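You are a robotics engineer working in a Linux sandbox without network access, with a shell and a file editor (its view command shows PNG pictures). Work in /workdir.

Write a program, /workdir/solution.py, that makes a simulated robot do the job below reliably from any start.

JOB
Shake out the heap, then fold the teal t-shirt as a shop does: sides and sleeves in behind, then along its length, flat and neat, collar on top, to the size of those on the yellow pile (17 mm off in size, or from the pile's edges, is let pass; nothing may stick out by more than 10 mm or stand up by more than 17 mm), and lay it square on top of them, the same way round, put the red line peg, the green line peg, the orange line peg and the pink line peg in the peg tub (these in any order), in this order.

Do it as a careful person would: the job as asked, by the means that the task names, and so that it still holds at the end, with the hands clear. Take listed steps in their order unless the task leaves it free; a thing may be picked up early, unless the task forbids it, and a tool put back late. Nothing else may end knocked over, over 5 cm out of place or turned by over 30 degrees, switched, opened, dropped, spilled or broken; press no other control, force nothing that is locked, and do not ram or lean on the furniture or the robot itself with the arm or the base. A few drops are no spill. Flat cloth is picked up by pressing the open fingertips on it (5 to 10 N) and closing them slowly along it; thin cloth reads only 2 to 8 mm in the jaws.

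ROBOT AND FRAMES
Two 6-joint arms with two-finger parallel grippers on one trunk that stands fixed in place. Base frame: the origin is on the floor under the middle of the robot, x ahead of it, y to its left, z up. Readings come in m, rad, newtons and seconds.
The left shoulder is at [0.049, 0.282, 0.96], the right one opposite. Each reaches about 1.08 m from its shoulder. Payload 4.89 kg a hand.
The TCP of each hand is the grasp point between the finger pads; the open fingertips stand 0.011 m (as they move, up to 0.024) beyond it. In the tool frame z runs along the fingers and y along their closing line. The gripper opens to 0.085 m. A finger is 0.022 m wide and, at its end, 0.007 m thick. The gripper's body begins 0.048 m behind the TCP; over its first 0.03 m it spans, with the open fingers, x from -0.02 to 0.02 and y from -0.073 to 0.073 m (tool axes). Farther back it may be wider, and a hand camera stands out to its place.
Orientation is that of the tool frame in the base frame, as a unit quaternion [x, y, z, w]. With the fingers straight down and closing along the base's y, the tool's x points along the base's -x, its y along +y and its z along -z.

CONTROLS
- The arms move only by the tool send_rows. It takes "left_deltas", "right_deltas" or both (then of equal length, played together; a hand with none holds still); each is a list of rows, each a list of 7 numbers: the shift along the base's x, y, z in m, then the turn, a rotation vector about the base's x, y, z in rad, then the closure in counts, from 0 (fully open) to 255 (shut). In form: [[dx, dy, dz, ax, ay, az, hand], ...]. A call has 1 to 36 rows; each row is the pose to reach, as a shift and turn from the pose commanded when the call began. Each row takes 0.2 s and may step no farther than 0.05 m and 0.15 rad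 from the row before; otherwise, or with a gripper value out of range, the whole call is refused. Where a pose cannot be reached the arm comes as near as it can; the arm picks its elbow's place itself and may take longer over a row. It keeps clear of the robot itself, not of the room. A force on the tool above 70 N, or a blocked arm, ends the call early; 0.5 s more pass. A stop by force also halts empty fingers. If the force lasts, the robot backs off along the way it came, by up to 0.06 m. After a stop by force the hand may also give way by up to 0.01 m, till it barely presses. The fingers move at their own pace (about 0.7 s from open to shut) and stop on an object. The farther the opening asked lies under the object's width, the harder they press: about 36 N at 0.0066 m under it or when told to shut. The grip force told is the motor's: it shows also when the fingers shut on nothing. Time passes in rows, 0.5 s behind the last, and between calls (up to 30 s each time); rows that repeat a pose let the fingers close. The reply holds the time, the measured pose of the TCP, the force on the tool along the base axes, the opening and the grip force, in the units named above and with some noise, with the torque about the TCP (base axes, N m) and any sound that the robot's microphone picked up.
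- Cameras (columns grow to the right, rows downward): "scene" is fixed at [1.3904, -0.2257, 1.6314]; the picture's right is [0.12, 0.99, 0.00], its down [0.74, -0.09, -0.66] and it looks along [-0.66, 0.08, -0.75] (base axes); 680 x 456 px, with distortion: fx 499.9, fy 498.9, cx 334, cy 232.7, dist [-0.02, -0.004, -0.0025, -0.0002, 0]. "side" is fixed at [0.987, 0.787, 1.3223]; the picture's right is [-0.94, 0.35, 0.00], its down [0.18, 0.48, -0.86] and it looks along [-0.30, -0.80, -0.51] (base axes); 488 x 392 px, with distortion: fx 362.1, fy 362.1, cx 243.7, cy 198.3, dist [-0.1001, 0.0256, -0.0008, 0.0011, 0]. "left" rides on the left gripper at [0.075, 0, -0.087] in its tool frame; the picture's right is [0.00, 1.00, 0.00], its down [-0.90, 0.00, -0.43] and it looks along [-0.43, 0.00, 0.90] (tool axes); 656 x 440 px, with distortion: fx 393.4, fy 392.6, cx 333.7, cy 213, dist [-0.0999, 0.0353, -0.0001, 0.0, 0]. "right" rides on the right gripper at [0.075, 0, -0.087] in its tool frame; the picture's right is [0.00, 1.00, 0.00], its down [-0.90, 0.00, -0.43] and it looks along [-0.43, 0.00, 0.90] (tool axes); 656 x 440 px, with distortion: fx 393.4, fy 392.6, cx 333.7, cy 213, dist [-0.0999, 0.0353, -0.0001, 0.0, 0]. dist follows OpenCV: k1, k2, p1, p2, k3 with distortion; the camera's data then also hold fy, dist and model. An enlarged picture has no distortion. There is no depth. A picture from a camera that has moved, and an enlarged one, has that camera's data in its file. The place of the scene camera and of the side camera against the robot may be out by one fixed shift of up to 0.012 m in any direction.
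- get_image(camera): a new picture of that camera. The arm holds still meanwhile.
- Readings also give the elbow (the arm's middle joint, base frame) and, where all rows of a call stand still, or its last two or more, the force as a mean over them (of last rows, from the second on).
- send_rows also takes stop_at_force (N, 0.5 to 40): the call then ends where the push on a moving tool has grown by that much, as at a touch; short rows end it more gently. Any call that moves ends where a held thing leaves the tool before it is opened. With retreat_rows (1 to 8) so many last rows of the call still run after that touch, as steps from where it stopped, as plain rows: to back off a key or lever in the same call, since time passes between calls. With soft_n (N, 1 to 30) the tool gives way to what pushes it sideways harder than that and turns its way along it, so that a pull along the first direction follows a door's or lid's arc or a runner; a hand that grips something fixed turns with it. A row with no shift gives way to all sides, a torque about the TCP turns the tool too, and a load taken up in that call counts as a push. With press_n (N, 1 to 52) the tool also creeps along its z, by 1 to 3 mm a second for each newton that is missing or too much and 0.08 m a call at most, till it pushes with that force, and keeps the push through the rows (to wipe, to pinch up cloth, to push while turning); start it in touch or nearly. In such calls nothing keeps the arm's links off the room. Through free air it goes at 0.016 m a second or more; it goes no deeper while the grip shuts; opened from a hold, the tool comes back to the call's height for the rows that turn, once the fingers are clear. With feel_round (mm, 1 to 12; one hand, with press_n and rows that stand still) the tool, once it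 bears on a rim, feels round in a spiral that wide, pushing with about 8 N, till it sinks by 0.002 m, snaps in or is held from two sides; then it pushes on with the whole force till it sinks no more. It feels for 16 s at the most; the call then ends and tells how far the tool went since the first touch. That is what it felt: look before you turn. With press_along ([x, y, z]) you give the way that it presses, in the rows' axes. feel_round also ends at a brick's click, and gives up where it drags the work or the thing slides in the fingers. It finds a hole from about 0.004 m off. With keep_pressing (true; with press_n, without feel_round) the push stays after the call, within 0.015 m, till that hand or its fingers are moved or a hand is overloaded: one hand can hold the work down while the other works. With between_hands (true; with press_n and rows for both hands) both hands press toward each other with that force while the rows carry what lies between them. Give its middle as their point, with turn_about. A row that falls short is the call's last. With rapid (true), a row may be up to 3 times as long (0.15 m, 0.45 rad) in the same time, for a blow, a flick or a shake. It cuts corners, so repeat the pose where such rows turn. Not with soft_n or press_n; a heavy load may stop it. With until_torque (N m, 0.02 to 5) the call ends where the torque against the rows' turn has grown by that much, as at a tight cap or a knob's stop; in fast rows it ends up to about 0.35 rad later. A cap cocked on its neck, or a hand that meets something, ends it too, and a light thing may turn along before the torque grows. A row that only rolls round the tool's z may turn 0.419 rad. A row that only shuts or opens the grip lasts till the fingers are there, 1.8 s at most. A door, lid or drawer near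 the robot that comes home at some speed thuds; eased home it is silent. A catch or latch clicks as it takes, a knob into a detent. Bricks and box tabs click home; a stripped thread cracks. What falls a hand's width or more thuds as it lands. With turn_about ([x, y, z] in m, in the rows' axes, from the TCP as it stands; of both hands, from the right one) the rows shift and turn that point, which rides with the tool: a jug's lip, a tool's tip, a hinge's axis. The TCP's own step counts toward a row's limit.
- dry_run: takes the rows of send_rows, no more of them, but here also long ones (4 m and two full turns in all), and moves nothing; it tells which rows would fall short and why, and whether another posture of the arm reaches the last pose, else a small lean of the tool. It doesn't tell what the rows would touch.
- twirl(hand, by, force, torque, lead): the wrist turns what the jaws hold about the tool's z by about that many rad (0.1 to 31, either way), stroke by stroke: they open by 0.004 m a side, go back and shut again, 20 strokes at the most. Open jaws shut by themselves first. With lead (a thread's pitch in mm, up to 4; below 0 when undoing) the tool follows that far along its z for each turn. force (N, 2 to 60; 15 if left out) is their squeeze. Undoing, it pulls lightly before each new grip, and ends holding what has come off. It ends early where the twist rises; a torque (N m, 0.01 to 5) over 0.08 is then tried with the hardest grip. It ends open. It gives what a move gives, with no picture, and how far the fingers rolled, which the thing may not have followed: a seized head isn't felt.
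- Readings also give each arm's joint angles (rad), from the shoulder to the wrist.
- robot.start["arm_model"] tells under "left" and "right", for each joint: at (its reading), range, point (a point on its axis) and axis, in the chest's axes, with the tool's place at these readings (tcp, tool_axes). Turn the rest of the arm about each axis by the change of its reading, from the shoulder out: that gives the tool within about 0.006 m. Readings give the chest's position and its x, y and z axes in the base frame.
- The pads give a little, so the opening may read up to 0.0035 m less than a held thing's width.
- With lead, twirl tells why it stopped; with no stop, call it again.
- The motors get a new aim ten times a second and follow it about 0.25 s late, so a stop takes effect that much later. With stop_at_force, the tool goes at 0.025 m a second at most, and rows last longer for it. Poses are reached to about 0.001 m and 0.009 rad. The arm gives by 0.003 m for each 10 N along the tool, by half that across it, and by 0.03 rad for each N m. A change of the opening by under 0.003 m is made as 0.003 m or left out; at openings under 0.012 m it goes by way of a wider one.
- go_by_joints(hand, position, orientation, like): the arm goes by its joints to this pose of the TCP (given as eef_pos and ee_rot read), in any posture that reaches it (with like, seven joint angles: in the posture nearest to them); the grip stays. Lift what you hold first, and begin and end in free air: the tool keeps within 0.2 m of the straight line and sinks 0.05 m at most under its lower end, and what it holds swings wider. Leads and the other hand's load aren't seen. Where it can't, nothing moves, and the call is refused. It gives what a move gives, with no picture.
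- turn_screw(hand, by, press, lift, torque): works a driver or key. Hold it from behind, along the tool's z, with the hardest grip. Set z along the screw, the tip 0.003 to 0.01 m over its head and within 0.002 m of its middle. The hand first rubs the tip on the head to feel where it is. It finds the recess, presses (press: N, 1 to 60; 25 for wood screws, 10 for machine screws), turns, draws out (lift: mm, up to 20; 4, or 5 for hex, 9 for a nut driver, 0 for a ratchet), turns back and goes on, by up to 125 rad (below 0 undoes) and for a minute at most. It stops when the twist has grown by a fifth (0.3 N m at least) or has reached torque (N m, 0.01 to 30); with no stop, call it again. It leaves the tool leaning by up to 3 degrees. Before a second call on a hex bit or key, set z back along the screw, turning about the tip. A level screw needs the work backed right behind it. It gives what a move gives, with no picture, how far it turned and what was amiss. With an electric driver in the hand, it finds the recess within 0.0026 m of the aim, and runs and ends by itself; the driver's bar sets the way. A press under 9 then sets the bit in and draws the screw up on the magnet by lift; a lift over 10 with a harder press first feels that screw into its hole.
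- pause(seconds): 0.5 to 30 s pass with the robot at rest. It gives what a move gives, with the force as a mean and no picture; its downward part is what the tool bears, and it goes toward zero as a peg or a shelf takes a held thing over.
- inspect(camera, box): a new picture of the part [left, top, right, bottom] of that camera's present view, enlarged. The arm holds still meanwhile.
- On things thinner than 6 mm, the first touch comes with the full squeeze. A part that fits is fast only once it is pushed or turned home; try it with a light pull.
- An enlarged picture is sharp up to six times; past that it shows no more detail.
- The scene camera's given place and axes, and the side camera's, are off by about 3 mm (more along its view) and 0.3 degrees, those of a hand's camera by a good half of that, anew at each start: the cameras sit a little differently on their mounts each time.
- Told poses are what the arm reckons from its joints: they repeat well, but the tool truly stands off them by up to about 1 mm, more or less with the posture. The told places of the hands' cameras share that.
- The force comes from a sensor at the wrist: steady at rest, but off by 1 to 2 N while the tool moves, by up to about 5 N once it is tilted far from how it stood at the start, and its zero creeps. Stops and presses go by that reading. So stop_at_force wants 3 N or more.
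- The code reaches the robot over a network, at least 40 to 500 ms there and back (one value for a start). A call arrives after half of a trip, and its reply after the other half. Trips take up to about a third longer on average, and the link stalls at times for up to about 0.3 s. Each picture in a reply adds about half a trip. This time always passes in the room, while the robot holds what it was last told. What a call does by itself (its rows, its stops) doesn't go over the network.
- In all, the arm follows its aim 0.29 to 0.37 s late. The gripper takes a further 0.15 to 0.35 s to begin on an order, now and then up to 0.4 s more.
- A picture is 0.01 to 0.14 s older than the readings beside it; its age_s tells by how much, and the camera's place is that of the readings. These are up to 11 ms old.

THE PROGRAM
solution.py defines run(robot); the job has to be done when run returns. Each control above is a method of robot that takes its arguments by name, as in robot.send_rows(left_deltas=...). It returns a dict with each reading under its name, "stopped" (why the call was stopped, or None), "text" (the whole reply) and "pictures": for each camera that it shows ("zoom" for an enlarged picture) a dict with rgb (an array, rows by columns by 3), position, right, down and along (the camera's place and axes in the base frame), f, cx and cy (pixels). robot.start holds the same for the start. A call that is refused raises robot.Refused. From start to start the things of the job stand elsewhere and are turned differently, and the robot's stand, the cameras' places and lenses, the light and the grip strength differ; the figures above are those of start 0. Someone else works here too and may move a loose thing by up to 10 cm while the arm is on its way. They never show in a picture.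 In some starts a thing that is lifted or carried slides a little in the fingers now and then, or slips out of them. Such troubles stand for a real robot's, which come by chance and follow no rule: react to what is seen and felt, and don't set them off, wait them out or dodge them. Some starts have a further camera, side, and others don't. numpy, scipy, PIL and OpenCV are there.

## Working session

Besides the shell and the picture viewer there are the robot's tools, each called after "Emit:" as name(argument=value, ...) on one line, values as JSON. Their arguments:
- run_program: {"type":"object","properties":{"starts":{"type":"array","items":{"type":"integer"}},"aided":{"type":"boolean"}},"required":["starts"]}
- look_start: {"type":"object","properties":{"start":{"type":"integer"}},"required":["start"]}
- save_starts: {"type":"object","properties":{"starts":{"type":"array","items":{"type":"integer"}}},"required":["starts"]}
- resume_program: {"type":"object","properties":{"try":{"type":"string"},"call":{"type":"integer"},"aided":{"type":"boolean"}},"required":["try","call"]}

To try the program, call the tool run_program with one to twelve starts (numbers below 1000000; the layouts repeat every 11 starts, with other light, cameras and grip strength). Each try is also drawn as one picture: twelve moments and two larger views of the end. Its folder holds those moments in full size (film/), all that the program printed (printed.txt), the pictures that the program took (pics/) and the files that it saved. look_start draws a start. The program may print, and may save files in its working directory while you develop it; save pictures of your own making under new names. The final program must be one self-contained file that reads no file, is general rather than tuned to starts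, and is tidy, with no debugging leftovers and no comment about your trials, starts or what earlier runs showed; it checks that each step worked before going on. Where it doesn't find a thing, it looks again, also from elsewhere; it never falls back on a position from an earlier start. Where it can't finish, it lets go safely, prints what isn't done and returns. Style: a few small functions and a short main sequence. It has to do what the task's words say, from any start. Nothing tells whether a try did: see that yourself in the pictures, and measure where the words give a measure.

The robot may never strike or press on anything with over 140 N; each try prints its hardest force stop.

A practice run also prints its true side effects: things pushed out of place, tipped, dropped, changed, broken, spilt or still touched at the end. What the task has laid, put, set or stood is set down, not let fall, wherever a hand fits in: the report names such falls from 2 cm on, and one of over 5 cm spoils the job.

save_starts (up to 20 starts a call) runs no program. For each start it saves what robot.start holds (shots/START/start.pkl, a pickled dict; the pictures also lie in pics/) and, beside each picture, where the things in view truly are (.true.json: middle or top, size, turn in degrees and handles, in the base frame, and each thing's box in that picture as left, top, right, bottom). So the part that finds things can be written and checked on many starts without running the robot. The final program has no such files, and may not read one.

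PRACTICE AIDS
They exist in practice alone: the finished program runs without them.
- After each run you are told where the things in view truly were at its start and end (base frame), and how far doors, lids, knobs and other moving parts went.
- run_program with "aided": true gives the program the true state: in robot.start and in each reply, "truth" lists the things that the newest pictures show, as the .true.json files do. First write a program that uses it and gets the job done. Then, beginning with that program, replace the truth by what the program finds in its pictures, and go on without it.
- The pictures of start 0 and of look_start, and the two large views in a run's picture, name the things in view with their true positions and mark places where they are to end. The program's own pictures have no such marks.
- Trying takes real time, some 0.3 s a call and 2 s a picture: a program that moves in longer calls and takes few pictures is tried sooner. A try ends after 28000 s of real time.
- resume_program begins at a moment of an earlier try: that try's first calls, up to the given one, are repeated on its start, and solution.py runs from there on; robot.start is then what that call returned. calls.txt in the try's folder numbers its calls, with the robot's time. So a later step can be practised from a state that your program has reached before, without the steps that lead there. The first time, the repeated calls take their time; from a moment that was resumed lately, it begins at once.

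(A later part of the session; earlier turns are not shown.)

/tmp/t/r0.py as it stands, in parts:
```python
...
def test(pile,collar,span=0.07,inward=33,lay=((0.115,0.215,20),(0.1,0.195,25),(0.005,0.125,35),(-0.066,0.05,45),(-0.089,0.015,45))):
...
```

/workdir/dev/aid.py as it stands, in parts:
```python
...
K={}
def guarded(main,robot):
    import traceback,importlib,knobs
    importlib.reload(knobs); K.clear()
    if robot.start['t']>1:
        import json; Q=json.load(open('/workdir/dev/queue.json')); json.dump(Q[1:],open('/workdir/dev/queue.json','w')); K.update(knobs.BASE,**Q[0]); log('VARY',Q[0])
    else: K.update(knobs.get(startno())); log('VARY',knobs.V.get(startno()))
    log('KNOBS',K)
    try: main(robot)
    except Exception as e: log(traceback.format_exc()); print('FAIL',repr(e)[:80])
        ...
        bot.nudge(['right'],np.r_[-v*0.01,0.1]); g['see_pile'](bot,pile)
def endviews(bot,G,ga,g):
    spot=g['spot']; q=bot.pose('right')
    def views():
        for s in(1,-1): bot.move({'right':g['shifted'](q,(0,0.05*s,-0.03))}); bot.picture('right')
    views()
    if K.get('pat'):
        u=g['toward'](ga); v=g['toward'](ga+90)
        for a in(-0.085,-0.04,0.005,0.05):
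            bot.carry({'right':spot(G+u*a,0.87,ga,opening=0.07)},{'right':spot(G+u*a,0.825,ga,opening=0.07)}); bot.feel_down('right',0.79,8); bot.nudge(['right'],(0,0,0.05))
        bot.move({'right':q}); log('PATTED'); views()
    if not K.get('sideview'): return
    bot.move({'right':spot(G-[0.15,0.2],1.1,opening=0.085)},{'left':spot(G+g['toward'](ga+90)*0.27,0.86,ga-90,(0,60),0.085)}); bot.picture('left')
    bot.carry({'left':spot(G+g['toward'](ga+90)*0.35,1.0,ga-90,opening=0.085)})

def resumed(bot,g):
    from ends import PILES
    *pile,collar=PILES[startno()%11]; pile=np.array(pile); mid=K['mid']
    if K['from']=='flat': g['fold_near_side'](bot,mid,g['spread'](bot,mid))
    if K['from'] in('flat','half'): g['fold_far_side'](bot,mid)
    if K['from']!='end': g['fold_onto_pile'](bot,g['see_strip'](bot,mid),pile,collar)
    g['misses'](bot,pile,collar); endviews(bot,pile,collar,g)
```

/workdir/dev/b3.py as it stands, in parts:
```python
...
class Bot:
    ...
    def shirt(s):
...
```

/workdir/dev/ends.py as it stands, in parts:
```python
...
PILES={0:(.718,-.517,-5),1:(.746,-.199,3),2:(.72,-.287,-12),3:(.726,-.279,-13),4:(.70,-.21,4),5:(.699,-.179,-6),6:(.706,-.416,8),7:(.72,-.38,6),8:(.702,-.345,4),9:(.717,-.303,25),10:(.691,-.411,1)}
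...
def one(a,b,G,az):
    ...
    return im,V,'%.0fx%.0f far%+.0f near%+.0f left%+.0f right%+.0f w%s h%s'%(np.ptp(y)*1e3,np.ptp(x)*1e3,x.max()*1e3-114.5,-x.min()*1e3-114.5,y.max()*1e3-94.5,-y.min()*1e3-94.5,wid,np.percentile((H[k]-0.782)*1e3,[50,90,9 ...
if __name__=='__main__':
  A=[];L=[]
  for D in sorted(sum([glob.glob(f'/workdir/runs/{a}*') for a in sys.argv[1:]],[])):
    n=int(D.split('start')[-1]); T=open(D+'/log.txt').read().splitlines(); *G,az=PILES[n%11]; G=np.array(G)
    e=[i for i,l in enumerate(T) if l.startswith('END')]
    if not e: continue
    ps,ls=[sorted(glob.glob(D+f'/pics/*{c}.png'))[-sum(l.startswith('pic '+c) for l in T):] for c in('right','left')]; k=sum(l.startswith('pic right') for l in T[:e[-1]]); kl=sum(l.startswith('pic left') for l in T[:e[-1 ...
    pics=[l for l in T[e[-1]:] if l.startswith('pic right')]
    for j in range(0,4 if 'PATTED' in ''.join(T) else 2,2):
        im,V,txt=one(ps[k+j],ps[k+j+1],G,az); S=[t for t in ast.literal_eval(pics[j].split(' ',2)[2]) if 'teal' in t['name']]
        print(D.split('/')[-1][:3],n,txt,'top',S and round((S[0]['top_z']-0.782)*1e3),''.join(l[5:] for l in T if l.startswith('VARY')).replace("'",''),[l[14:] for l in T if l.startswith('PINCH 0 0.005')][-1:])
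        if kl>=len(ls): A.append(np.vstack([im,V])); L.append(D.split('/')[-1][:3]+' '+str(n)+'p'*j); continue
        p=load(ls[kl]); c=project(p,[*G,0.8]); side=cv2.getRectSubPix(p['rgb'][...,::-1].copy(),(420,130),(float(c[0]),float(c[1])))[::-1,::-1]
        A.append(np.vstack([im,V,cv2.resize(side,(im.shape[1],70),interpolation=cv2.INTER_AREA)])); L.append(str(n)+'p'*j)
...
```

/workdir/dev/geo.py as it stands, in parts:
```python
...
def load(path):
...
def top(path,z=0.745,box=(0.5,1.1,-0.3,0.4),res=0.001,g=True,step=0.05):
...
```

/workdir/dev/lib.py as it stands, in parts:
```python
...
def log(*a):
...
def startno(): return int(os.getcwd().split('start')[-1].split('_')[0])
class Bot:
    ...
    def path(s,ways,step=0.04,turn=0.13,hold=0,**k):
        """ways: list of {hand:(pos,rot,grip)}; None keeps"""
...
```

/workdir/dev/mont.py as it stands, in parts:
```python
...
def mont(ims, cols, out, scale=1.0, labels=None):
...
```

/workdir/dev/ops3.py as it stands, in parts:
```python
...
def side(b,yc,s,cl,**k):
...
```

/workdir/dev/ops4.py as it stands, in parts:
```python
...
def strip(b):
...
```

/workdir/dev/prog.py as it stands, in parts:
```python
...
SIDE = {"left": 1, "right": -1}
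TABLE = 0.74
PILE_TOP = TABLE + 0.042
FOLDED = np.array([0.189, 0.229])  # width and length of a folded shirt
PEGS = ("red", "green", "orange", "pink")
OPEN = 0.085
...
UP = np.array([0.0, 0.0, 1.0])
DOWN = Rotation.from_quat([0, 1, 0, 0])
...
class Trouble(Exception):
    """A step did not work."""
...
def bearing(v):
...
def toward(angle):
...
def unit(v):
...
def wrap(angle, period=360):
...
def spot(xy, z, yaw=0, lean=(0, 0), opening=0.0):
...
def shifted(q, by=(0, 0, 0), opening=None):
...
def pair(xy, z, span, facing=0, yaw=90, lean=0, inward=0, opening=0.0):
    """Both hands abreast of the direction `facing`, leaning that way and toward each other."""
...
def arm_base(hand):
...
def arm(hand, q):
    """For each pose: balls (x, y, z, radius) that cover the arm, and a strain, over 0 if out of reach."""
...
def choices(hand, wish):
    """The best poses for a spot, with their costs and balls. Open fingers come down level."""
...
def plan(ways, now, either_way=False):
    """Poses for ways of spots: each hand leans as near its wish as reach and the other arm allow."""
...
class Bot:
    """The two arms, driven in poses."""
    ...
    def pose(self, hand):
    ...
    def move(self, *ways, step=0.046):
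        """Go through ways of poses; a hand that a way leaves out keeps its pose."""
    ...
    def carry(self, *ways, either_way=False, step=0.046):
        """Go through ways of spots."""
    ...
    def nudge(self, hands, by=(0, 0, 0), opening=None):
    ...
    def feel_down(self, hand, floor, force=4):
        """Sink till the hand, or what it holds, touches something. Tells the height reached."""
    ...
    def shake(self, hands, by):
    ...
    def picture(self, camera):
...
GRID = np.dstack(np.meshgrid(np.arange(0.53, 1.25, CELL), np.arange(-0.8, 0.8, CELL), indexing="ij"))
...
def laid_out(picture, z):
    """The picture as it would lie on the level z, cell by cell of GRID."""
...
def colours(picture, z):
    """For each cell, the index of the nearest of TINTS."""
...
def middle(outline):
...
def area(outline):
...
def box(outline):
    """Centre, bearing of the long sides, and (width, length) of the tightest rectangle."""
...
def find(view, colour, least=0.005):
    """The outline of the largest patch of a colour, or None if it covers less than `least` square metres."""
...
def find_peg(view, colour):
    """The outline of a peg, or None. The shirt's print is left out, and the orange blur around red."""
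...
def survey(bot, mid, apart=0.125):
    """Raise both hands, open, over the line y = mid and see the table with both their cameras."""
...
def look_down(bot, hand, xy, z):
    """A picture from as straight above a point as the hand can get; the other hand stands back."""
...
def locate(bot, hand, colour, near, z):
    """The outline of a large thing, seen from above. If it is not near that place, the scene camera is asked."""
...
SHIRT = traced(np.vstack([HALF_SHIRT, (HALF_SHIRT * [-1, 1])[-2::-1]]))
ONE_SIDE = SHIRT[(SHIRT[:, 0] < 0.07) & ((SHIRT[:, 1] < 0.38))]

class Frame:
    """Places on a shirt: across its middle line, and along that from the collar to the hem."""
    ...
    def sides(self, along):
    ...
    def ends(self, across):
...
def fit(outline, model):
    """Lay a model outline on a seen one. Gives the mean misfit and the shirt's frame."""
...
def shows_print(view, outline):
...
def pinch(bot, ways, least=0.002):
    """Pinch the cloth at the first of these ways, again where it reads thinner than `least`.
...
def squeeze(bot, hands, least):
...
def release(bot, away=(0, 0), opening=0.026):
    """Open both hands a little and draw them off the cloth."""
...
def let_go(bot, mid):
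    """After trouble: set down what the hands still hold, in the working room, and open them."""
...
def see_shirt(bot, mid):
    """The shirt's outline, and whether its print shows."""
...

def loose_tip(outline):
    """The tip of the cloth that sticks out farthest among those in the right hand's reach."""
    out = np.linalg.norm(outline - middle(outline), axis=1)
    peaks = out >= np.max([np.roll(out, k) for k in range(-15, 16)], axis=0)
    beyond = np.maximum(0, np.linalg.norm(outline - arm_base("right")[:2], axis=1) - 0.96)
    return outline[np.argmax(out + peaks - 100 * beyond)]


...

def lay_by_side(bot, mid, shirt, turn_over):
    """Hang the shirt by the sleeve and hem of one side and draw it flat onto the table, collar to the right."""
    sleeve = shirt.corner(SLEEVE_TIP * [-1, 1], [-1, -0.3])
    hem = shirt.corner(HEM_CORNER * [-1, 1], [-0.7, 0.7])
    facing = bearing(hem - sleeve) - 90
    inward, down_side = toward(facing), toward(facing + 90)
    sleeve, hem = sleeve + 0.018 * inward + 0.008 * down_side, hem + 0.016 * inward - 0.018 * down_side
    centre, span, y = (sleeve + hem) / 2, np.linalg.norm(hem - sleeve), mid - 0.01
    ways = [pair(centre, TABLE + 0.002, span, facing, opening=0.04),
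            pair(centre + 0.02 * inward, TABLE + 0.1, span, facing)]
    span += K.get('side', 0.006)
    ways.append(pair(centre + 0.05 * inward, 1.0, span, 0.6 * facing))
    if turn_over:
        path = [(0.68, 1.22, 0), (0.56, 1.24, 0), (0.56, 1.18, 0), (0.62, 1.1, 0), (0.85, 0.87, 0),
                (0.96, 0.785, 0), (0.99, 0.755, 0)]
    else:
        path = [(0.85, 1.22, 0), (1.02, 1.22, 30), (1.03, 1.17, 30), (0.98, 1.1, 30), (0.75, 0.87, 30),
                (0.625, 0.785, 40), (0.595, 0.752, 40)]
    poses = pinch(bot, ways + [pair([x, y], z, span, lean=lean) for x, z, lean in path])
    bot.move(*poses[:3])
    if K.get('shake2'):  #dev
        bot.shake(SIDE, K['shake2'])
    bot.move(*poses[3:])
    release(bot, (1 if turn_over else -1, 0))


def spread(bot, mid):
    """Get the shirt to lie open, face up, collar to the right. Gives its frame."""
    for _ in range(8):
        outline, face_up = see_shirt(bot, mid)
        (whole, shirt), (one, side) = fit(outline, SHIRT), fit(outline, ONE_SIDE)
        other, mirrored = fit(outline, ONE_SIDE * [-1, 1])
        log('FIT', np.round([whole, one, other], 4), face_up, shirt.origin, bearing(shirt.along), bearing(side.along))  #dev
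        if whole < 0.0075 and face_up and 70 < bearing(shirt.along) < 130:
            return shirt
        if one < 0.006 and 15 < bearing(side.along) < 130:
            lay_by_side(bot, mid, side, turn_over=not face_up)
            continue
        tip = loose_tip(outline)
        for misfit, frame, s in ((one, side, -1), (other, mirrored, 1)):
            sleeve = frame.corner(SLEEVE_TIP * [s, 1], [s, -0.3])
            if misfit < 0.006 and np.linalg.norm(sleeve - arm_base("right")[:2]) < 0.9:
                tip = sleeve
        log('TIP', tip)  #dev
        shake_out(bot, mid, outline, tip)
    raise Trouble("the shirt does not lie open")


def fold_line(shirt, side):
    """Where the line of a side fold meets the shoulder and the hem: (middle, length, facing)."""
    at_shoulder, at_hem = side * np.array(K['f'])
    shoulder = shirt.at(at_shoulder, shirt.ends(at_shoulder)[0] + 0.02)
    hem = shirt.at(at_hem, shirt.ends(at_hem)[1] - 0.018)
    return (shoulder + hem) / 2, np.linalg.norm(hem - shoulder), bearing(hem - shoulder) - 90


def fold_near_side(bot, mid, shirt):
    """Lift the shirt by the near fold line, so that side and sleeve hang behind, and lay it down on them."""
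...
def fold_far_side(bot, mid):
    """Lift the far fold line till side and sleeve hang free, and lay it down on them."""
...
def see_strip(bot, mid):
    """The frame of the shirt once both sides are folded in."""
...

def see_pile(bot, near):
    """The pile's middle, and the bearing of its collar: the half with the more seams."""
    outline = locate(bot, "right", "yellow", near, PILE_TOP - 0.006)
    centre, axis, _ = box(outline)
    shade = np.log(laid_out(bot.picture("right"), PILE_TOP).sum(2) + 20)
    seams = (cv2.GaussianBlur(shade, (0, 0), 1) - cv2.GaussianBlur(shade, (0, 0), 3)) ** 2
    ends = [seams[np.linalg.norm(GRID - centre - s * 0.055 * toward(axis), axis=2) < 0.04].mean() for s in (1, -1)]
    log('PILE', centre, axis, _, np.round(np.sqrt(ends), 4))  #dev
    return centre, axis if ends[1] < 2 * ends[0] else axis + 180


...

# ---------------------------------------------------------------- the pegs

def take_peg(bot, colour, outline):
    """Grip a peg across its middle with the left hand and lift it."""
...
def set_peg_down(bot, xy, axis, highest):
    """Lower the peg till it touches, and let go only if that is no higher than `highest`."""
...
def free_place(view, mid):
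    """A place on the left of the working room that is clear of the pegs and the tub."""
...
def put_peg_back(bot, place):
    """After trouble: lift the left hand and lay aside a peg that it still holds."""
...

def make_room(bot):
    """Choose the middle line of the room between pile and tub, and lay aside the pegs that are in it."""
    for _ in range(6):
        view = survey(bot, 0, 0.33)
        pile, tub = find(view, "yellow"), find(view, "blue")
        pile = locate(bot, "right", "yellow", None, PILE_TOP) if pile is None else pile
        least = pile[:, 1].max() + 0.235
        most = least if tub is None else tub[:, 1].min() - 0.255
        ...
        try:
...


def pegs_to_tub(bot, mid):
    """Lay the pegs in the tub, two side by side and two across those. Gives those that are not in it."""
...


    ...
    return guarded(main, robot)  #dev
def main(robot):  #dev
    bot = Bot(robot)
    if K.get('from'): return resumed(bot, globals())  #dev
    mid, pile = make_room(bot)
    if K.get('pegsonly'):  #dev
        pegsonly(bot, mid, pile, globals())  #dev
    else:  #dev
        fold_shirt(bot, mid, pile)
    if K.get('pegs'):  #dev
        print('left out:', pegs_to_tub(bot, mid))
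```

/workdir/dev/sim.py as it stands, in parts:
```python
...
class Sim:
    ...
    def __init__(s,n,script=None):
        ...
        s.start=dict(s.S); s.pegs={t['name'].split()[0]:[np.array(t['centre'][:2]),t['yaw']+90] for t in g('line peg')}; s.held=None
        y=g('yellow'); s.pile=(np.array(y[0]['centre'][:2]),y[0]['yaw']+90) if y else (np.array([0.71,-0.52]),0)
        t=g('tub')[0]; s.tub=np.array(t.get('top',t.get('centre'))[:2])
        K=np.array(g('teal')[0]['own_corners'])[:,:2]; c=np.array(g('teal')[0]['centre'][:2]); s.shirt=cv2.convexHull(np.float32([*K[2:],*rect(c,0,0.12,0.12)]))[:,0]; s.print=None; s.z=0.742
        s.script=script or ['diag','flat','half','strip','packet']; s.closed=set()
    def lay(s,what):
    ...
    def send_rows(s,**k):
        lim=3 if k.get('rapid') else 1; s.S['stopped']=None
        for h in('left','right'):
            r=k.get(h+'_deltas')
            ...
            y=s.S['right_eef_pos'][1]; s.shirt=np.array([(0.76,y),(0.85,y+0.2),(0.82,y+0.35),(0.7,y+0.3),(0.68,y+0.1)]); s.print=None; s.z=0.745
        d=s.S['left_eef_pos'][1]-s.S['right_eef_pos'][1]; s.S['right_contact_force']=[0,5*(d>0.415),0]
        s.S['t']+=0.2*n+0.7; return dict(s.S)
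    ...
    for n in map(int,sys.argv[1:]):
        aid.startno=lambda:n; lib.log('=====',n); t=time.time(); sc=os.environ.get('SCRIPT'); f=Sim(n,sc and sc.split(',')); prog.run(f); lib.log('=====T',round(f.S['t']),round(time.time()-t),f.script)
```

```bash
cd /workdir; python3 - <<'E'
s=open('dev/prog.py').read()
def rep(a,b):
    global s
    assert s.count(a)==1,(s.count(a),a); s=s.replace(a,b)
def block(first,nxt,new):
    global s
    i=s.index(first); j=s.index(nxt,i); s=s[:i]+new+s[j:]
rep('''ONE_SIDE = SHIRT[(SHIRT[:, 0] < 0.07) & ((SHIRT[:, 1] < 0.38))]''','''ONE_SIDE = SHIRT[(SHIRT[:, 0] < 0.07) & (SHIRT[:, 1] < 0.38)]
LAID = SHIRT[(SHIRT[:, 0] < 0) | (SHIRT[:, 1] < 0.26)]  # the far hem corner may be tucked under''')
block('def loose_tip','def lay_by_side','''def within_tip(outline, tip):
    """A point to pinch just inside a tip of the cloth, and the bearing from the tip inward."""
    inward = unit(middle(outline[np.linalg.norm(outline - tip, axis=1) < 0.05]) - tip)
    return tip + 0.021 * inward, bearing(inward)


def loose_tip(outline, corner=None):
    """The tip in the right hand's reach that sticks out farthest, or that is nearest to a known corner."""
    out = np.linalg.norm(outline - middle(outline), axis=1)
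    peaks = out >= np.max([np.roll(out, k) for k in range(-15, 16)], axis=0)
    far = np.linalg.norm(outline - arm_base("right")[:2], axis=1)
    if corner is not None:
        return outline[np.argmax(out - np.linalg.norm(outline - corner, axis=1) - 100 * np.maximum(0, far - 1.08))]
    return outline[np.argmax(out + peaks - 100 * np.maximum(0, far - 0.96))]


def pinch_one(bot, hand, xy, inward):
    """Pinch the cloth at one point, where it may lie on other folds or on the pile."""
    wishes = [spot(xy, TABLE + 0.002, inward + turn, opening=0.044) for turn in (90, 60, 120, 30, 150, 0)]
    wish = min(wishes, key=lambda s: arm(hand, plan([{hand: s}], bot.poses(), True)[0][hand])[1][0] > 0)
    poses = plan([{hand: shifted(wish, z * UP)} for z in (0.14, 0.06, 0)], bot.poses(), True)
    bot.move(*poses[:2])
    bot.feel_down(hand, TABLE + 0.001)
    squeeze(bot, [hand], 0.002)


def shake_out(bot, mid, xy, inward):
    """Shake the shirt by one point, take its lowest corner as well, and lay it out drawn taut between the two.

    Gives the place of that corner.
    """
    bot.carry({"left": spot([0.55, max(0.4, xy[1] + 0.4)], 1.15, opening=OPEN)})
    pinch_one(bot, "right", xy, inward)
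    bot.nudge(["right"], (-0.01, 0, 0.05))
    bot.carry(*[{"right": spot(p, z)} for p, z in (
        (xy - [0.05, 0], 0.99), ((0.76, (xy[1] + mid + 0.1) / 2), 1.2), ((0.76, mid + 0.1), 1.2))], either_way=True)
    bot.shake(["right"], 0.05 * UP)
    bot.carry(*[{"right": spot([0.76, mid + y], z)} for y, z in ((0.1, 1.18), (0.05, 1.08), (-0.25, 0.84))])
    bot.carry({"left": spot([0.68, mid + 0.15], 1.08, opening=OPEN)})
    rope = find(colours(bot.picture("left"), TABLE + 0.006), "teal")
    if rope is None:
        raise Trouble("the shirt is not under the right hand")
    lowest = rope[np.argmax(rope[:, 1])]
    xy = lowest + 0.62 * (within_tip(rope, lowest)[0] - lowest)
    log('ROPE', lowest, xy)  #dev
    pinch(bot, [{"left": spot(xy, TABLE + 0.002, bearing(xy - bot.pose("right")[:2]) - 90, opening=0.044)}])
    span = np.linalg.norm(bot.pose("left")[:3] - bot.pose("right")[:3])
    bot.carry(pair([0.73, mid], 0.98, 0.85 * span, yaw=0), pair([0.68, mid], 1.1, span - 0.015, yaw=0))
    span -= 0.015
    while span < 0.52 and bot.reading["right_contact_force"][1] - bot.reading["left_contact_force"][1] < 2.6:
        span += 0.015
        bot.carry(pair([0.68, mid], 1.1, span, yaw=0))
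    bot.carry(*[pair([0.87, mid - 0.005] - back * toward(18), z, span, 18, yaw=0)
                for back, z in ((0.32, 1.06), (0.3, 0.93), (0.19, 0.83), (0.02, 0.78), (0, 0.75))])
    corner = bot.pose("left")[:2]
    release(bot)
    return corner


''')
rep('''    bot.move(*poses[:3])
    if K.get('shake2'):  #dev
        bot.shake(SIDE, K['shake2'])
    bot.move(*poses[3:])
''','''    bot.move(*poses)
''')
rep("span += K.get('side', 0.006)","span += 0.006")
block('def spread','def fold_line','''def spread(bot, mid, corner=None):
    """Get the shirt to lie open, face up, collar to the right. Gives its frame."""
    lays = 0
    for _ in range(10):
        outline, face_up = see_shirt(bot, mid)
        (whole, shirt), (one, side) = fit(outline, LAID), fit(outline, ONE_SIDE)
        other, mirrored = fit(outline, ONE_SIDE * [-1, 1])
        log('FIT', np.round([whole, one, other], 4), face_up, shirt.origin, bearing(shirt.along), bearing(side.along))  #dev
        if whole < 0.007 and face_up and area(outline) > 0.118 and 85 < bearing(shirt.along) < 125:
            return shirt
        if one < 0.006 and 15 < bearing(side.along) < 130 and lays < 2:
            lay_by_side(bot, mid, side, turn_over=not face_up)
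            lays, corner = lays + 1, None
            continue
        holds = [(frame.at(s * 0.19, 0.1), bearing(-s * frame.across))
                 for misfit, frame, s in ((one, side, -1), (other, mirrored, 1)) if misfit < 0.006]
        holds = [h for h in holds if np.linalg.norm(h[0] - arm_base("right")[:2]) < 1.0]
        hold = holds[0] if holds else within_tip(outline, loose_tip(outline, corner))
        log('TIP', *hold, len(holds))  #dev
        lays, corner = 0, shake_out(bot, mid, *hold)
    raise Trouble("the shirt does not lie open")


''')
block('def see_pile','# ---------------------------------------------------------------- the pegs','''class Pile:
    """Where the yellow pile was last seen: its middle, and the bearing of its collar."""

    def __init__(self, bot):
        outline = find(survey(bot, 0, 0.33), "yellow")
        self.centre, self.pushed = None if outline is None else middle(outline), 0
        self.look(bot)

    def look(self, bot):
        """The collar is in the half with the more seams."""
        outline = locate(bot, "right", "yellow", self.centre, PILE_TOP - 0.006)
        self.centre, axis, _ = box(outline)
        shade = np.log(laid_out(bot.picture("right"), PILE_TOP).sum(2) + 20)
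        seams = (cv2.GaussianBlur(shade, (0, 0), 1) - cv2.GaussianBlur(shade, (0, 0), 3)) ** 2
        far, near = [seams[np.linalg.norm(GRID - self.centre - s * 0.055 * toward(axis), axis=2) < 0.04].mean()
                     for s in (1, -1)]
        log('PILE', self.centre, axis, _, np.round(np.sqrt([far, near]), 4))  #dev
        self.collar = axis if near < 2 * far else axis + 180

    def at(self, to_collar, to_left):
        return self.centre + to_collar * toward(self.collar) + to_left * toward(self.collar + 90)

    def push(self, bot, by):
        """Slide the pile to the left, or to the right if `by` is negative, with the open right fingers."""
        s = np.sign(by)
        ways = [{"right": spot(self.at(0, s * (on - FOLDED[0] / 2)), TABLE + z, self.collar + 90,
                               22 * s * toward(self.collar + 90), 0.08)}
                for on, z in ((-0.05, 0.13), (-0.035, 0.007), (abs(by) - 0.011, 0.007), (abs(by) - 0.04, 0.007),
                              (abs(by) - 0.06, 0.13))]
        poses = plan(ways, bot.poses(), True)
        bot.move(*poses[:2])
        bot.move(*poses[2:], step=0.012)
        self.centre, self.pushed = self.at(0, by), self.pushed + by

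    def bring_in_reach(self, bot):
        """Slide the pile over till the left hand reaches its collar."""
        for by in np.arange(0, 0.19, 0.03):
            if choices("left", pair(self.at(0.115, by), PILE_TOP + 0.215, 0.075, self.collar)["left"])[1][0] < 2500:
                break
        if by:
            self.push(bot, by)
            self.look(bot)


def fold_onto_pile(bot, strip, pile):
    """Lift the strip by its middle, so that the hem half hangs behind, and lay it on the pile, collar first."""
    near, far = strip.sides(FOLDED[1])
    centre, span = strip.at((near + far) / 2, FOLDED[1]), far - near - 2 * K['inset']
    facing, to_collar, inward = bearing(-strip.along), -strip.along, K['inward']
    ways = [pair(centre, TABLE + 0.004, span, facing, inward=inward, opening=K['wy'])]
    span += K['tauty']
    ways += [pair(centre + on * to_collar, TABLE + z, span, facing, inward=inward)
             for on, z in ((0.02, 0.05), (0.09, 0.135), (0.15, 0.255))]
    lifted, high = centre + 0.15 * to_collar, PILE_TOP + 0.25
    turned, start = np.array([0.72, max(lifted[1], -0.1)]), pile.at(0.115, 0)
    ways += [pair(lifted + (turned - lifted) * k, high, span, facing + (pile.collar - facing) * k, inward=inward)
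             for k in (0.25, 0.5, 0.75, 1)]
    ways += [pair(turned + (start - turned) * k, high, span, pile.collar, inward=inward) for k in (0.5, 1)]
    lay = [pair(pile.at(on, 0), PILE_TOP + z, span, pile.collar, lean=lean, inward=inward) for on, z, lean in K['lay']]
    poses = pinch(bot, ways + lay, 0.005)
    bot.move(*poses[:-len(lay)])
    bot.picture("scene")  #dev
    bot.move(*poses[-len(lay):], step=0.03)
    release(bot, -toward(pile.collar))
    bot.nudge(SIDE, (-0.02, 0, 0.05))


def misses(bot, pile):
    """By how much the folded shirt misses the limits of size and place; 0 or less if it keeps them."""
    now = bot.poses()
    bot.carry({h: spot(pile.centre + [-0.1, 0.1 + 0.2 * SIDE[h]], 0.95, q[3], opening=OPEN) for h, q in now.items()})
    view = colours(look_down(bot, "right", pile.centre, PILE_TOP + 0.28), PILE_TOP + 0.015)
    outline = find(view, "teal")
    if outline is None or not shows_print(view, outline):
        return np.inf
    points = Frame(outline, pile.centre, toward(pile.collar)).points
    out = np.r_[points.max(0), -points.min(0)] - np.tile(FOLDED, 2) / 2
    log('END', np.round(np.ptp(points, axis=0) * 1e3), 'right far left near', np.round(out * 1e3))  #dev
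    return max(out.max() - 0.01, -out.min() - 0.017, abs(np.ptp(points, axis=0) - FOLDED).max() - 0.017)


def fold_shirt(bot, mid, pile):
    """Fold the shirt onto the pile, anew if a step fails. Tells whether it lies there as it should."""
    on_pile = False
    for _ in range(K['tries']):
        nextknobs(_)  #dev
        try:
            corner = None
            if on_pile:
                on_pile = False
                corner = shake_out(bot, mid, pile.at(0.088, -0.06), pile.collar + 180)
            fold_near_side(bot, mid, spread(bot, mid, corner))
            fold_far_side(bot, mid)
            survey(bot, mid)
            pile.look(bot)
            pile.bring_in_reach(bot)
            fold_onto_pile(bot, see_strip(bot, mid), pile)
            on_pile = True
            miss = misses(bot, pile)
            endviews(bot, pile.centre, pile.collar, globals())  #dev
            if miss <= 0 and not K.get('again'):
                return True
        except Trouble as trouble:
            print("Folding:", trouble)
            log('TROUBLE', trouble)  #dev
            let_go(bot, mid)
    return False


''')
block('def make_room','def pegs_to_tub','''def make_room(bot, pile):
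    """Choose the middle line of the room between pile and tub, and lay aside the pegs that are in it."""
    least = max(pile.at(end * FOLDED[1] / 2, FOLDED[0] / 2)[1] for end in (1, -1)) + 0.235
    for _ in range(6):
        view = survey(bot, 0, 0.33)
        tub = find(view, "blue")
        most = least if tub is None else tub[:, 1].min() - 0.255
        mid = np.clip(0, least, most) if least < most else (least + most) / 2
        pegs = {colour: find_peg(view, colour) for colour in PEGS}
        pegs = [(c, o) for c, o in pegs.items() if o is not None and (o @ [-0.2, 1]).min() < mid + 0.1]
        log('ROOM', mid, least, most, [p[0] for p in pegs])  #dev
        if not pegs:
            break
        place = free_place(view, mid)
        try:
            take_peg(bot, *pegs[0])
            set_peg_down(bot, place, 0, TABLE + 0.02)
        except Trouble as trouble:
            print("Laying a peg aside:", trouble)
            put_peg_back(bot, place)
    return mid


''')
s=s[:s.index('def main(robot)')]+'''def main(robot):  #dev
    bot = Bot(robot)
    pile = Pile(bot)
    pile.bring_in_reach(bot)
    mid = make_room(bot, pile)
    fold_shirt(bot, mid, pile)
    if pile.pushed:
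        pile.push(bot, -pile.pushed)
    if K.get('pegs'):  #dev
        print('left out:', pegs_to_tub(bot, mid))
'''
open('dev/prog.py','w').write(s)
s=open('dev/aid.py').read()
i=s.index('def guarded'); j=s.index('def endviews')
s=s[:i]+'''def nextknobs(k):
    import knobs
    v=knobs.vary(startno(),k); K.clear(); K.update(knobs.BASE,**v); log('VARY',v)
def guarded(main,robot):
    import traceback,knobs
    K.clear(); K.update(knobs.BASE)
    try: main(robot)
    except Exception as e: log(traceback.format_exc()); print('FAIL',repr(e)[:80])
'''+s[j:s.index('def resumed')]
open('dev/aid.py','w').write(s)
E
cat > dev/knobs.py <<'E'
LINE=lambda u,z:[(0.02,0.04,0),(0.085,0.11,0),(u,z,0),(0.16,0.148,10),(0.13,0.118,20),(0.08,0.075,30),(0.03,0.034,40),(0.0,0.006,40)]
BASE=dict(f=(0.08,0.083),w=0.046,taut=0.012,tuck=LINE(0.165,0.175),inset=0.05,wy=0.056,tauty=0.008,inward=33,tries=2,again=1,pegs=0,
 lay=((0.115,0.215,20),(0.1,0.195,25),(0.005,0.125,35),(-0.066,0.05,45),(-0.089,0.015,45)))
import itertools
V=[dict(f=f,inset=i,tauty=t) for t,f,i in itertools.product((0.002,0.01),((0.078,0.08),(0.083,0.086),(0.088,0.088)),(0.043,0.052))]
def vary(n,k): return V[(n+k*7)%12] if k==0 else dict(V[(n+7)%12],wy=0.046)
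E
python3 - <<'E'
s=open('/workdir/dev/sim.py').read()
s=s.replace("s.script=script or ['diag','flat','half','strip','packet']","s.script=script or ['diag','flat','half','strip','packet']*2")
s=s.replace("        d=s.S['left_eef_pos'][1]","""        if 'right_deltas' in k and 'left_deltas' not in k and not s.closed:
            for p in start+np.array(k['right_deltas'])[:,:3]:
                v=toward(s.pile[1]+90); e=(p[:2]-s.pile[0])@v
                if p[2]<0.775 and abs((p[:2]-s.pile[0])@toward(s.pile[1]))<0.05 and abs(e)<0.11: s.pile=(s.pile[0]+v*(e-np.sign(e)*0.11),s.pile[1])
        d=s.S['left_eef_pos'][1]""").replace("s.S['stopped']=None\n","s.S['stopped']=None; start=np.array(s.S['right_eef_pos'])\n",1).replace("f.script)","f.script,f.pile)")
open('/workdir/dev/sim.py','w').write(s)
E
cd /tmp/t; rm -f log.txt; python3 /workdir/dev/sim.py 704 705 709 710 714; grep -vE '^(\[t=|PLAN|pic|KNOBS|PEG|TUB|PINCH|ROPE|FIT2|STRIP)' log.txt | sed -E 's/(\.[0-9]{3})[0-9]+/\1/g'| cut -c1-120
```

```text
===== 704
PILE [ 0.710 -0.521] 0.0 [0.19       0.227] [0.036 0.    ]
PILE [ 0.710 -0.405] 0.0 [0.189 0.227] [0.036 0.    ]
ROOM -0.076 -0.075 -0.076 []
VARY {'f': (0.083, 0.086), 'inset': 0.043, 'tauty': 0.01}
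FIT [0.023 0.017 0.017] False [ 0.798  -0.404] -61.542 -61.403
TIP [ 0.892 -0.468] 10.382 0
FIT [0.011 0.001  0.011] True [ 0.752 -0.275 ] 61.540 62.230
FIT [0.001 0.000 0.000] True [ 0.830 -0.275 ] 107.990 108.174
PILE [ 0.710 -0.405] 0.0 [0.189 0.227] [0.036 0.    ]
END [188. 226.] right far left near [ 0. -3. -1. -0.]
VARY {'f': (0.083, 0.086), 'inset': 0.052, 'tauty': 0.002, 'wy': 0.046}
FIT [0.011 0.001  0.011] True [ 0.752 -0.275 ] 61.540 62.230
FIT [0.001 0.000 0.000] True [ 0.830 -0.275 ] 107.990 108.174
PILE [ 0.710 -0.405] 0.0 [0.189 0.227] [0.036 0.    ]
UNREACH 0.003
END [188. 226.] right far left near [ 0. -3. -1. -0.]
=====T 307 5 [] (array([ 0.71      , -0.520]), 0)
===== 705
PILE [ 0.746 -0.199] 2.920 [0.190 0.231] [0.035 0.    ]
ROOM 0.134 0.135 0.133 ['green', 'pink']
ROOM 0.134 0.135 0.133 ['pink']
ROOM 0.134 0.135 0.133 []
VARY {'f': (0.083, 0.086), 'inset': 0.052, 'tauty': 0.01}
FIT [0.023 0.017 0.017] False [ 0.843  -0.296] -55.721 -56.717
TIP [ 0.969 -0.367] 42.136 0
FIT [0.011 0.001  0.011] True [ 0.752 -0.065] 61.520 62.112
FIT [0.001 0.000 0.000] True [ 0.830 -0.065] 108.082 108.102
PILE [ 0.746 -0.199] 2.862 [0.191 0.231] [0.030 0.    ]
END [189. 228.] right far left near [-0. -1.  0.  0.]
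VARY {'f': (0.088, 0.088), 'inset': 0.043, 'tauty': 0.002, 'wy': 0.046}
FIT [0.011 0.001  0.011] True [ 0.752 -0.065] 61.520 62.112
FIT [0.001 0.000 0.000] True [ 0.830 -0.065] 108.082 108.102
PILE [ 0.746 -0.199] 3.012 [0.191 0.231] [0.030 0.    ]
END [189. 228.] right far left near [-0. -1.  0.  0.]
=====T 319 5 [] (array([ 0.746, -0.199]), 3.0)
===== 709
PILE [ 0.699 -0.179] -5.856 [0.191 0.231] [0.034 0.    ]
ROOM 0.161 0.161 0.247 ['green', 'pink']
ROOM 0.161 0.161 0.247 ['pink']
ROOM 0.161 0.161 0.247 []
VARY {'f': (0.078, 0.08), 'inset': 0.052, 'tauty': 0.002}
FIT [0.023 0.017 0.017 ] False [ 0.822 -0.252 ] -60.659 -61.830
TIP [ 0.927 -0.325] 31.114 0
FIT [0.011 0.000 0.011] True [ 0.752 -0.038] 61.530 62.172
UNREACH 0.004
FIT [0.001 0.000 0.000] True [ 0.830 -0.038] 107.985 108.066
UNREACH 0.002
PILE [ 0.698 -0.179] -6.044 [0.191 0.231] [0.035 0.   ]
END [188. 227.] right far left near [-0. -1. -0. -1.]
VARY {'f': (0.083, 0.086), 'inset': 0.043, 'tauty': 0.01, 'wy': 0.046}
FIT [0.011 0.000 0.011] True [ 0.752 -0.038] 61.530 62.172
UNREACH 0.004
FIT [0.001 0.000 0.000] True [ 0.830 -0.038] 107.985 108.066
UNREACH 0.002
PILE [ 0.698 -0.179] -6.009 [0.191 0.230] [0.033 0.    ]
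END [188. 227.] right far left near [-0. -1. -0. -0.]
=====T 320 5 [] (array([ 0.699, -0.179]), -6.0)
===== 710
PILE [ 0.705 -0.415] 8.130 [0.190 0.230] [0.033 0.    ]
ROOM 0.0 -0.071 0.029 []
VARY {'f': (0.083, 0.086), 'inset': 0.043, 'tauty': 0.002}
FIT [0.023 0.017 0.017] False [ 0.785 -0.353] -52.315 -52.857
TIP [ 0.923 -0.424] 55.356 0
FIT [0.011 0.000 0.011] True [ 0.752 -0.199] 61.547 62.160
FIT [0.001 0.000 0.000] True [ 0.830  -0.199] 107.981 108.155
PILE [ 0.705 -0.416] 8.035 [0.190 0.230] [0.034 0.    ]
END [189. 227.] right far left near [-0. -1. -0. -1.]
VARY {'f': (0.083, 0.086), 'inset': 0.052, 'tauty': 0.01, 'wy': 0.046}
FIT [0.011 0.000 0.011] True [ 0.752 -0.199] 61.547 62.160
FIT [0.001 0.000 0.000] True [ 0.830  -0.199] 107.981 108.155
PILE [ 0.705 -0.415] 8.017 [0.191 0.230] [0.033 0.    ]
END [189. 228.] right far left near [-0. -1. -0. -0.]
=====T 282 5 [] (array([ 0.706, -0.416]), 8.0)
===== 714
PILE [ 0.690 -0.410] 1.070 [0.190 0.231] [0.033 0.    ]
ROOM -0.076 -0.079 -0.076 ['green']
ROOM -0.076 -0.079 -0.076 []
VARY {'f': (0.078, 0.08), 'inset': 0.043, 'tauty': 0.01}
FIT [0.023 0.017 0.017] False [ 0.795 -0.437] -57.814 -58.724
TIP [ 0.915 -0.511] 43.398 0
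FIT [0.011 0.001  0.011] True [ 0.752 -0.275 ] 61.517 62.185
FIT [0.001 0.000 0.000] True [ 0.830  -0.276] 108.060 107.967
PILE [ 0.690   -0.411] 1.005 [0.191 0.230] [0.034 0.   ]
END [189. 226.] right far left near [-0. -2.  0. -1.]
VARY {'f': (0.078, 0.08), 'inset': 0.052, 'tauty': 0.002, 'wy': 0.046}
FIT [0.011 0.001  0.011] True [ 0.752 -0.275 ] 61.517 62.185
FIT [0.001 0.000 0.000] True [ 0.830  -0.276] 108.060 107.967
PILE [ 0.691 -0.411   ] 1.005 [0.191 0.231] [0.033 0.    ]
END [189. 227.] right far left near [-0. -2.  0. -0.]
=====T 299 5 [] (array([ 0.691, -0.411]), 1.0)
```

```bash
cd /workdir; rm -f v/a.png; python3 - <<'E'
import sys,glob; sys.path.insert(0,'/workdir/dev')
from geo import *; from mont import *
l=load('runs/012_start671/pics/002_left.png'); r=load('runs/012_start671/pics/003_right.png')
cv2.imwrite('v/a.png',np.hstack([top(l,0.746,(0.5,1.15,0,0.6),0.0015,True,0.1),top(r,0.746,(0.5,1.15,-0.75,0),0.0015,True,0.1)]))
E
cd /tmp/t; cat >> r0.py <<'E'
print()
for d,a in(((0.01,0.12),-5),((0.012,0.135),-5),((0.013,0.15),-5),((-0.01,0.09),10),((-0.01,0.06),15),((-0.015,0.04),20),((-0.02,0.115),-5)): print(d,a,*test(np.array([.718,-.517])+d,a))
E
python3 r0.py | tail -7
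```

```text
(0.01, 0.12) -5 [21, 9, -59, -75, -40] [(-66, -33), (-66, -44), (-55, -33), (-55, -33), (-55, -33)] [77, 109, 76, 71, 71]
(0.012, 0.135) -5 [12, 0, -69, -75, -40] [(-66, -33), (-66, -33), (-55, -33), (-55, -33), (-55, -33)] [77, 85, 76, 71, 71]
(0.013, 0.15) -5 [2, -6, -71, -93, -58] [(-66, -33), (-55, -33), (-44, -33), (-44, -33), (-44, -33)] [77, 82, 71, 69, 69]
(-0.01, 0.09) 10 [-1, -1, -34, -61, -58] [(-55, -55), (-44, -44), (-44, -33), (-44, -33), (-44, -33)] [115, 101, 71, 69, 69]
(-0.01, 0.06) 15 [13, 4, -3, -22, -25] [(-44, -55), (-55, -55), (-44, -33), (-44, -33), (-44, -33)] [110, 129, 71, 46, 46]
(-0.015, 0.04) 20 [12, 6, -5, -15, -14] [(-44, -66), (-44, -66), (-44, -44), (-44, -44), (-44, -44)] [130, 145, 96, 72, 74]
(-0.02, 0.115) -5 [3, -3, -66, -93, -58] [(-66, -44), (-55, -33), (-44, -33), (-44, -33), (-44, -33)] [99, 82, 71, 69, 69]
```

View /workdir/v/a.png

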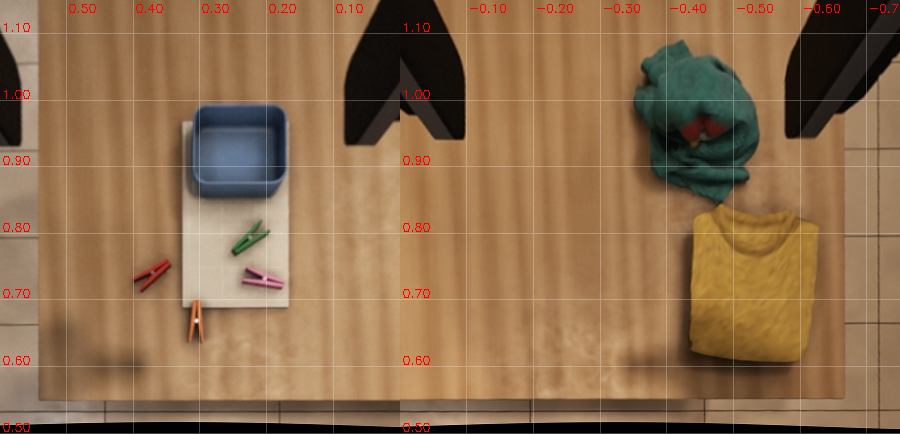

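```bash
cd /workdir; cat > dev/ed.py <<'E'
s=open('/workdir/dev/prog.py').read()
def rep(a,b):
    global s
    assert s.count(a)==1,(s.count(a),a); s=s.replace(a,b)
def block(first,nxt,new):
    global s
    i=s.index(first); j=s.index(nxt,i); s=s[:i]+new+s[j:]
def save(): open('/workdir/dev/prog.py','w').write(s)
E
python3 - <<'E'
import sys; sys.path.insert(0,'dev'); from ed import *
block('    def push(self, bot, by)','def fold_onto_pile','''    def push(self, bot, steps):
        """Slide the pile by so many PILE_STEPs, with the open right fingers against its side."""
        ways = []
        for done, off, z in ((0, 0.07, 0.13), (0, 0.035, 0.007), (0, 0.005, 0.007), (1, 0.005, 0.007),
                             (1, 0.035, 0.007), (1, 0.07, 0.13)):
            *centre, collar = np.r_[self.centre, self.collar] + done * steps * PILE_STEP
            on = np.sign(steps) * toward(collar + 90)
            ways.append({"right": spot(centre - (FOLDED[0] / 2 + off) * on, TABLE + z, collar + 90, 33 * on, 0.08)})
        poses = plan(ways, bot.poses(), True)
        bot.move(*poses[:2])
        bot.move(*poses[2:5], step=0.012)
        bot.move(poses[5])
        self.centre, self.collar, self.pushed = np.array(centre), collar, self.pushed + steps

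    def bring_in_reach(self, bot):
        """Slide the pile over, if need be, till the left hand reaches its collar."""
        for steps in range(6):
            *centre, collar = np.r_[self.centre, self.collar] + steps * PILE_STEP
            wish = pair(centre + 0.115 * toward(collar), PILE_TOP + 0.215, 0.075, collar)["left"]
            if arm("left", choices("left", wish)[0][0])[1][0] < 0.004:
                break
        if steps:
            self.push(bot, steps)
            self.look(bot)


''')
rep('''class Pile:''','''PILE_STEP = np.array([-0.005, 0.033, 4])  # x, y and turn


class Pile:''')
save()
s=open('/workdir/dev/sim.py').read()
s=s.replace("else (np.array([0.71,-0.52]),0)","else (np.array([0.718,-0.517]),-5)")
s=s.replace("s.pile=(s.pile[0]+v*(e-np.sign(e)*0.11),s.pile[1])","s.pile=(p[:2]-v*np.sign(e)*0.11,prog.wrap((Rot.from_quat(s.S['right_ee_rot'])*prog.DOWN.inv()).as_euler('ZXY',degrees=True)[0]-90,180))")
open('/workdir/dev/sim.py','w').write(s)
s=open('/workdir/dev/ends.py').read()
i=s.index("if __name__")
s=s[:i]+'''if __name__=='__main__':
  A=[];L=[]
  for D in sorted(sum([glob.glob(f'/workdir/runs/{a}*') for a in sys.argv[1:]],[])):
    n=int(D.split('start')[-1]); T=open(D+'/log.txt').read().splitlines()
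    ps=sorted(glob.glob(D+'/pics/*right.png'))[-sum(l.startswith('pic right') for l in T):]
    for m,e in enumerate([i for i,l in enumerate(T) if l.startswith('VIEWS')]):
        last=lambda tag:[l for l in T[:e] if l.startswith(tag)][-1]
        *G,az=PILES[n%11] if n%11 else map(float,T[e].split()[1:4]); G=np.array(G); k=sum(l.startswith('pic right') for l in T[:e])
        im,V,txt=one(ps[k],ps[k+1],G,az); S=[t for t in ast.literal_eval([l for l in T[e:] if l.startswith('pic right')][0].split(' ',2)[2]) if 'teal' in t['name']]
        print(f'{n}.{m}',txt.replace(',','').replace('.',''),'top',S and round((S[0]['top_z']-0.782)*1e3),re.sub(r"[{}':,]|0\\.0?",'',last('VARY')[5:]),'strip',last('STRIP')[7:30].replace(',',''),'Y',re.sub(r'0\\.00?|[][,]','',last('PINCH 0 0.005')[14:]))
        A.append(np.vstack([im,V[20:-20:2,:]])); L.append(f'{n}.{m}')
  mont(A,6 if len(A)<13 else 8,'/workdir/v/a.png',1,L)
'''
open('/workdir/dev/ends.py','w').write(s)
s=open('/workdir/dev/aid.py').read()
s=s.replace("    def views():\n","    def views():\n        log('VIEWS',*G,ga)\n").replace("(0,0.05*s,-0.03)","(0.025*s,0.04*s,-0.03)")
open('/workdir/dev/aid.py','w').write(s)
E
cd /tmp/t; rm -f log.txt; python3 /workdir/dev/sim.py 704 710 711 714; grep -vE '^(\[t=|PLAN|pic|KNOBS|PEG|TUB|PINCH|ROPE|FIT|STRIP|VARY|TIP|VIEWS)' log.txt | sed -E 's/(\.[0-9]{3})[0-9]+/\1/g'| cut -c1-120; cp /workdir/dev/prog.py /workdir/solution.py
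```

```text
===== 704
PILE [ 0.717 -0.517] -5.079 [0.191  0.231] [0.035 0.    ]
PILE [ 0.703 -0.420] 7.001 [0.191  0.231] [0.033 0.    ]
ROOM -0.076 -0.077 -0.076 []
PILE [ 0.702  -0.420] 6.842 [0.191 0.231] [0.034 0.    ]
END [188. 228.] right far left near [-0. -1. -0. -0.]
PILE [ 0.702 -0.420 ] 6.809 [0.191 0.231  ] [0.034 0.    ]
END [189. 227.] right far left near [-0. -2. -0. -1.]
=====T 304 5 [] (array([ 0.717, -0.517]), np.float64(-5.190))
===== 710
PILE [ 0.705 -0.415] 8.130 [0.190 0.230] [0.033 0.    ]
ROOM 0.0 -0.071 0.029 []
PILE [ 0.705 -0.416] 8.035 [0.190 0.230] [0.034 0.    ]
END [189. 227.] right far left near [-0. -1. -0. -1.]
PILE [ 0.705 -0.415] 8.017 [0.191 0.230] [0.033 0.    ]
END [189. 228.] right far left near [-0. -1. -0. -0.]
=====T 282 5 [] (array([ 0.706, -0.416]), 8.0)
===== 711
PILE [ 0.719 -0.379] 6.009 [0.191  0.230] [0.034 0.    ]
ROOM 0.0 -0.038 0.059 ['green']
ROOM 0.0 -0.038 0.059 []
PILE [ 0.720 -0.379] 6.037 [0.191 0.231 ] [0.034 0.    ]
END [189. 228.] right far left near [-0. -1. -0. -0.]
UNREACH move 0.011
PILE [ 0.719 -0.379] 6.008 [0.191 0.231  ] [0.035 0.    ]
END [188. 228.] right far left near [-0. -0. -0. -1.]
UNREACH move 0.01
=====T 301 5 [] (array([ 0.72, -0.38]), 6.0)
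===== 714
PILE [ 0.690 -0.410] 1.070 [0.190 0.231] [0.033 0.    ]
ROOM -0.076 -0.079 -0.076 ['green']
ROOM -0.076 -0.079 -0.076 []
PILE [ 0.690   -0.411] 1.005 [0.191 0.230] [0.034 0.   ]
END [189. 226.] right far left near [-0. -2.  0. -1.]
PILE [ 0.691 -0.411   ] 1.005 [0.191 0.231] [0.033 0.    ]
END [189. 227.] right far left near [-0. -2.  0. -0.]
=====T 299 5 [] (array([ 0.691, -0.411]), 1.0)
```

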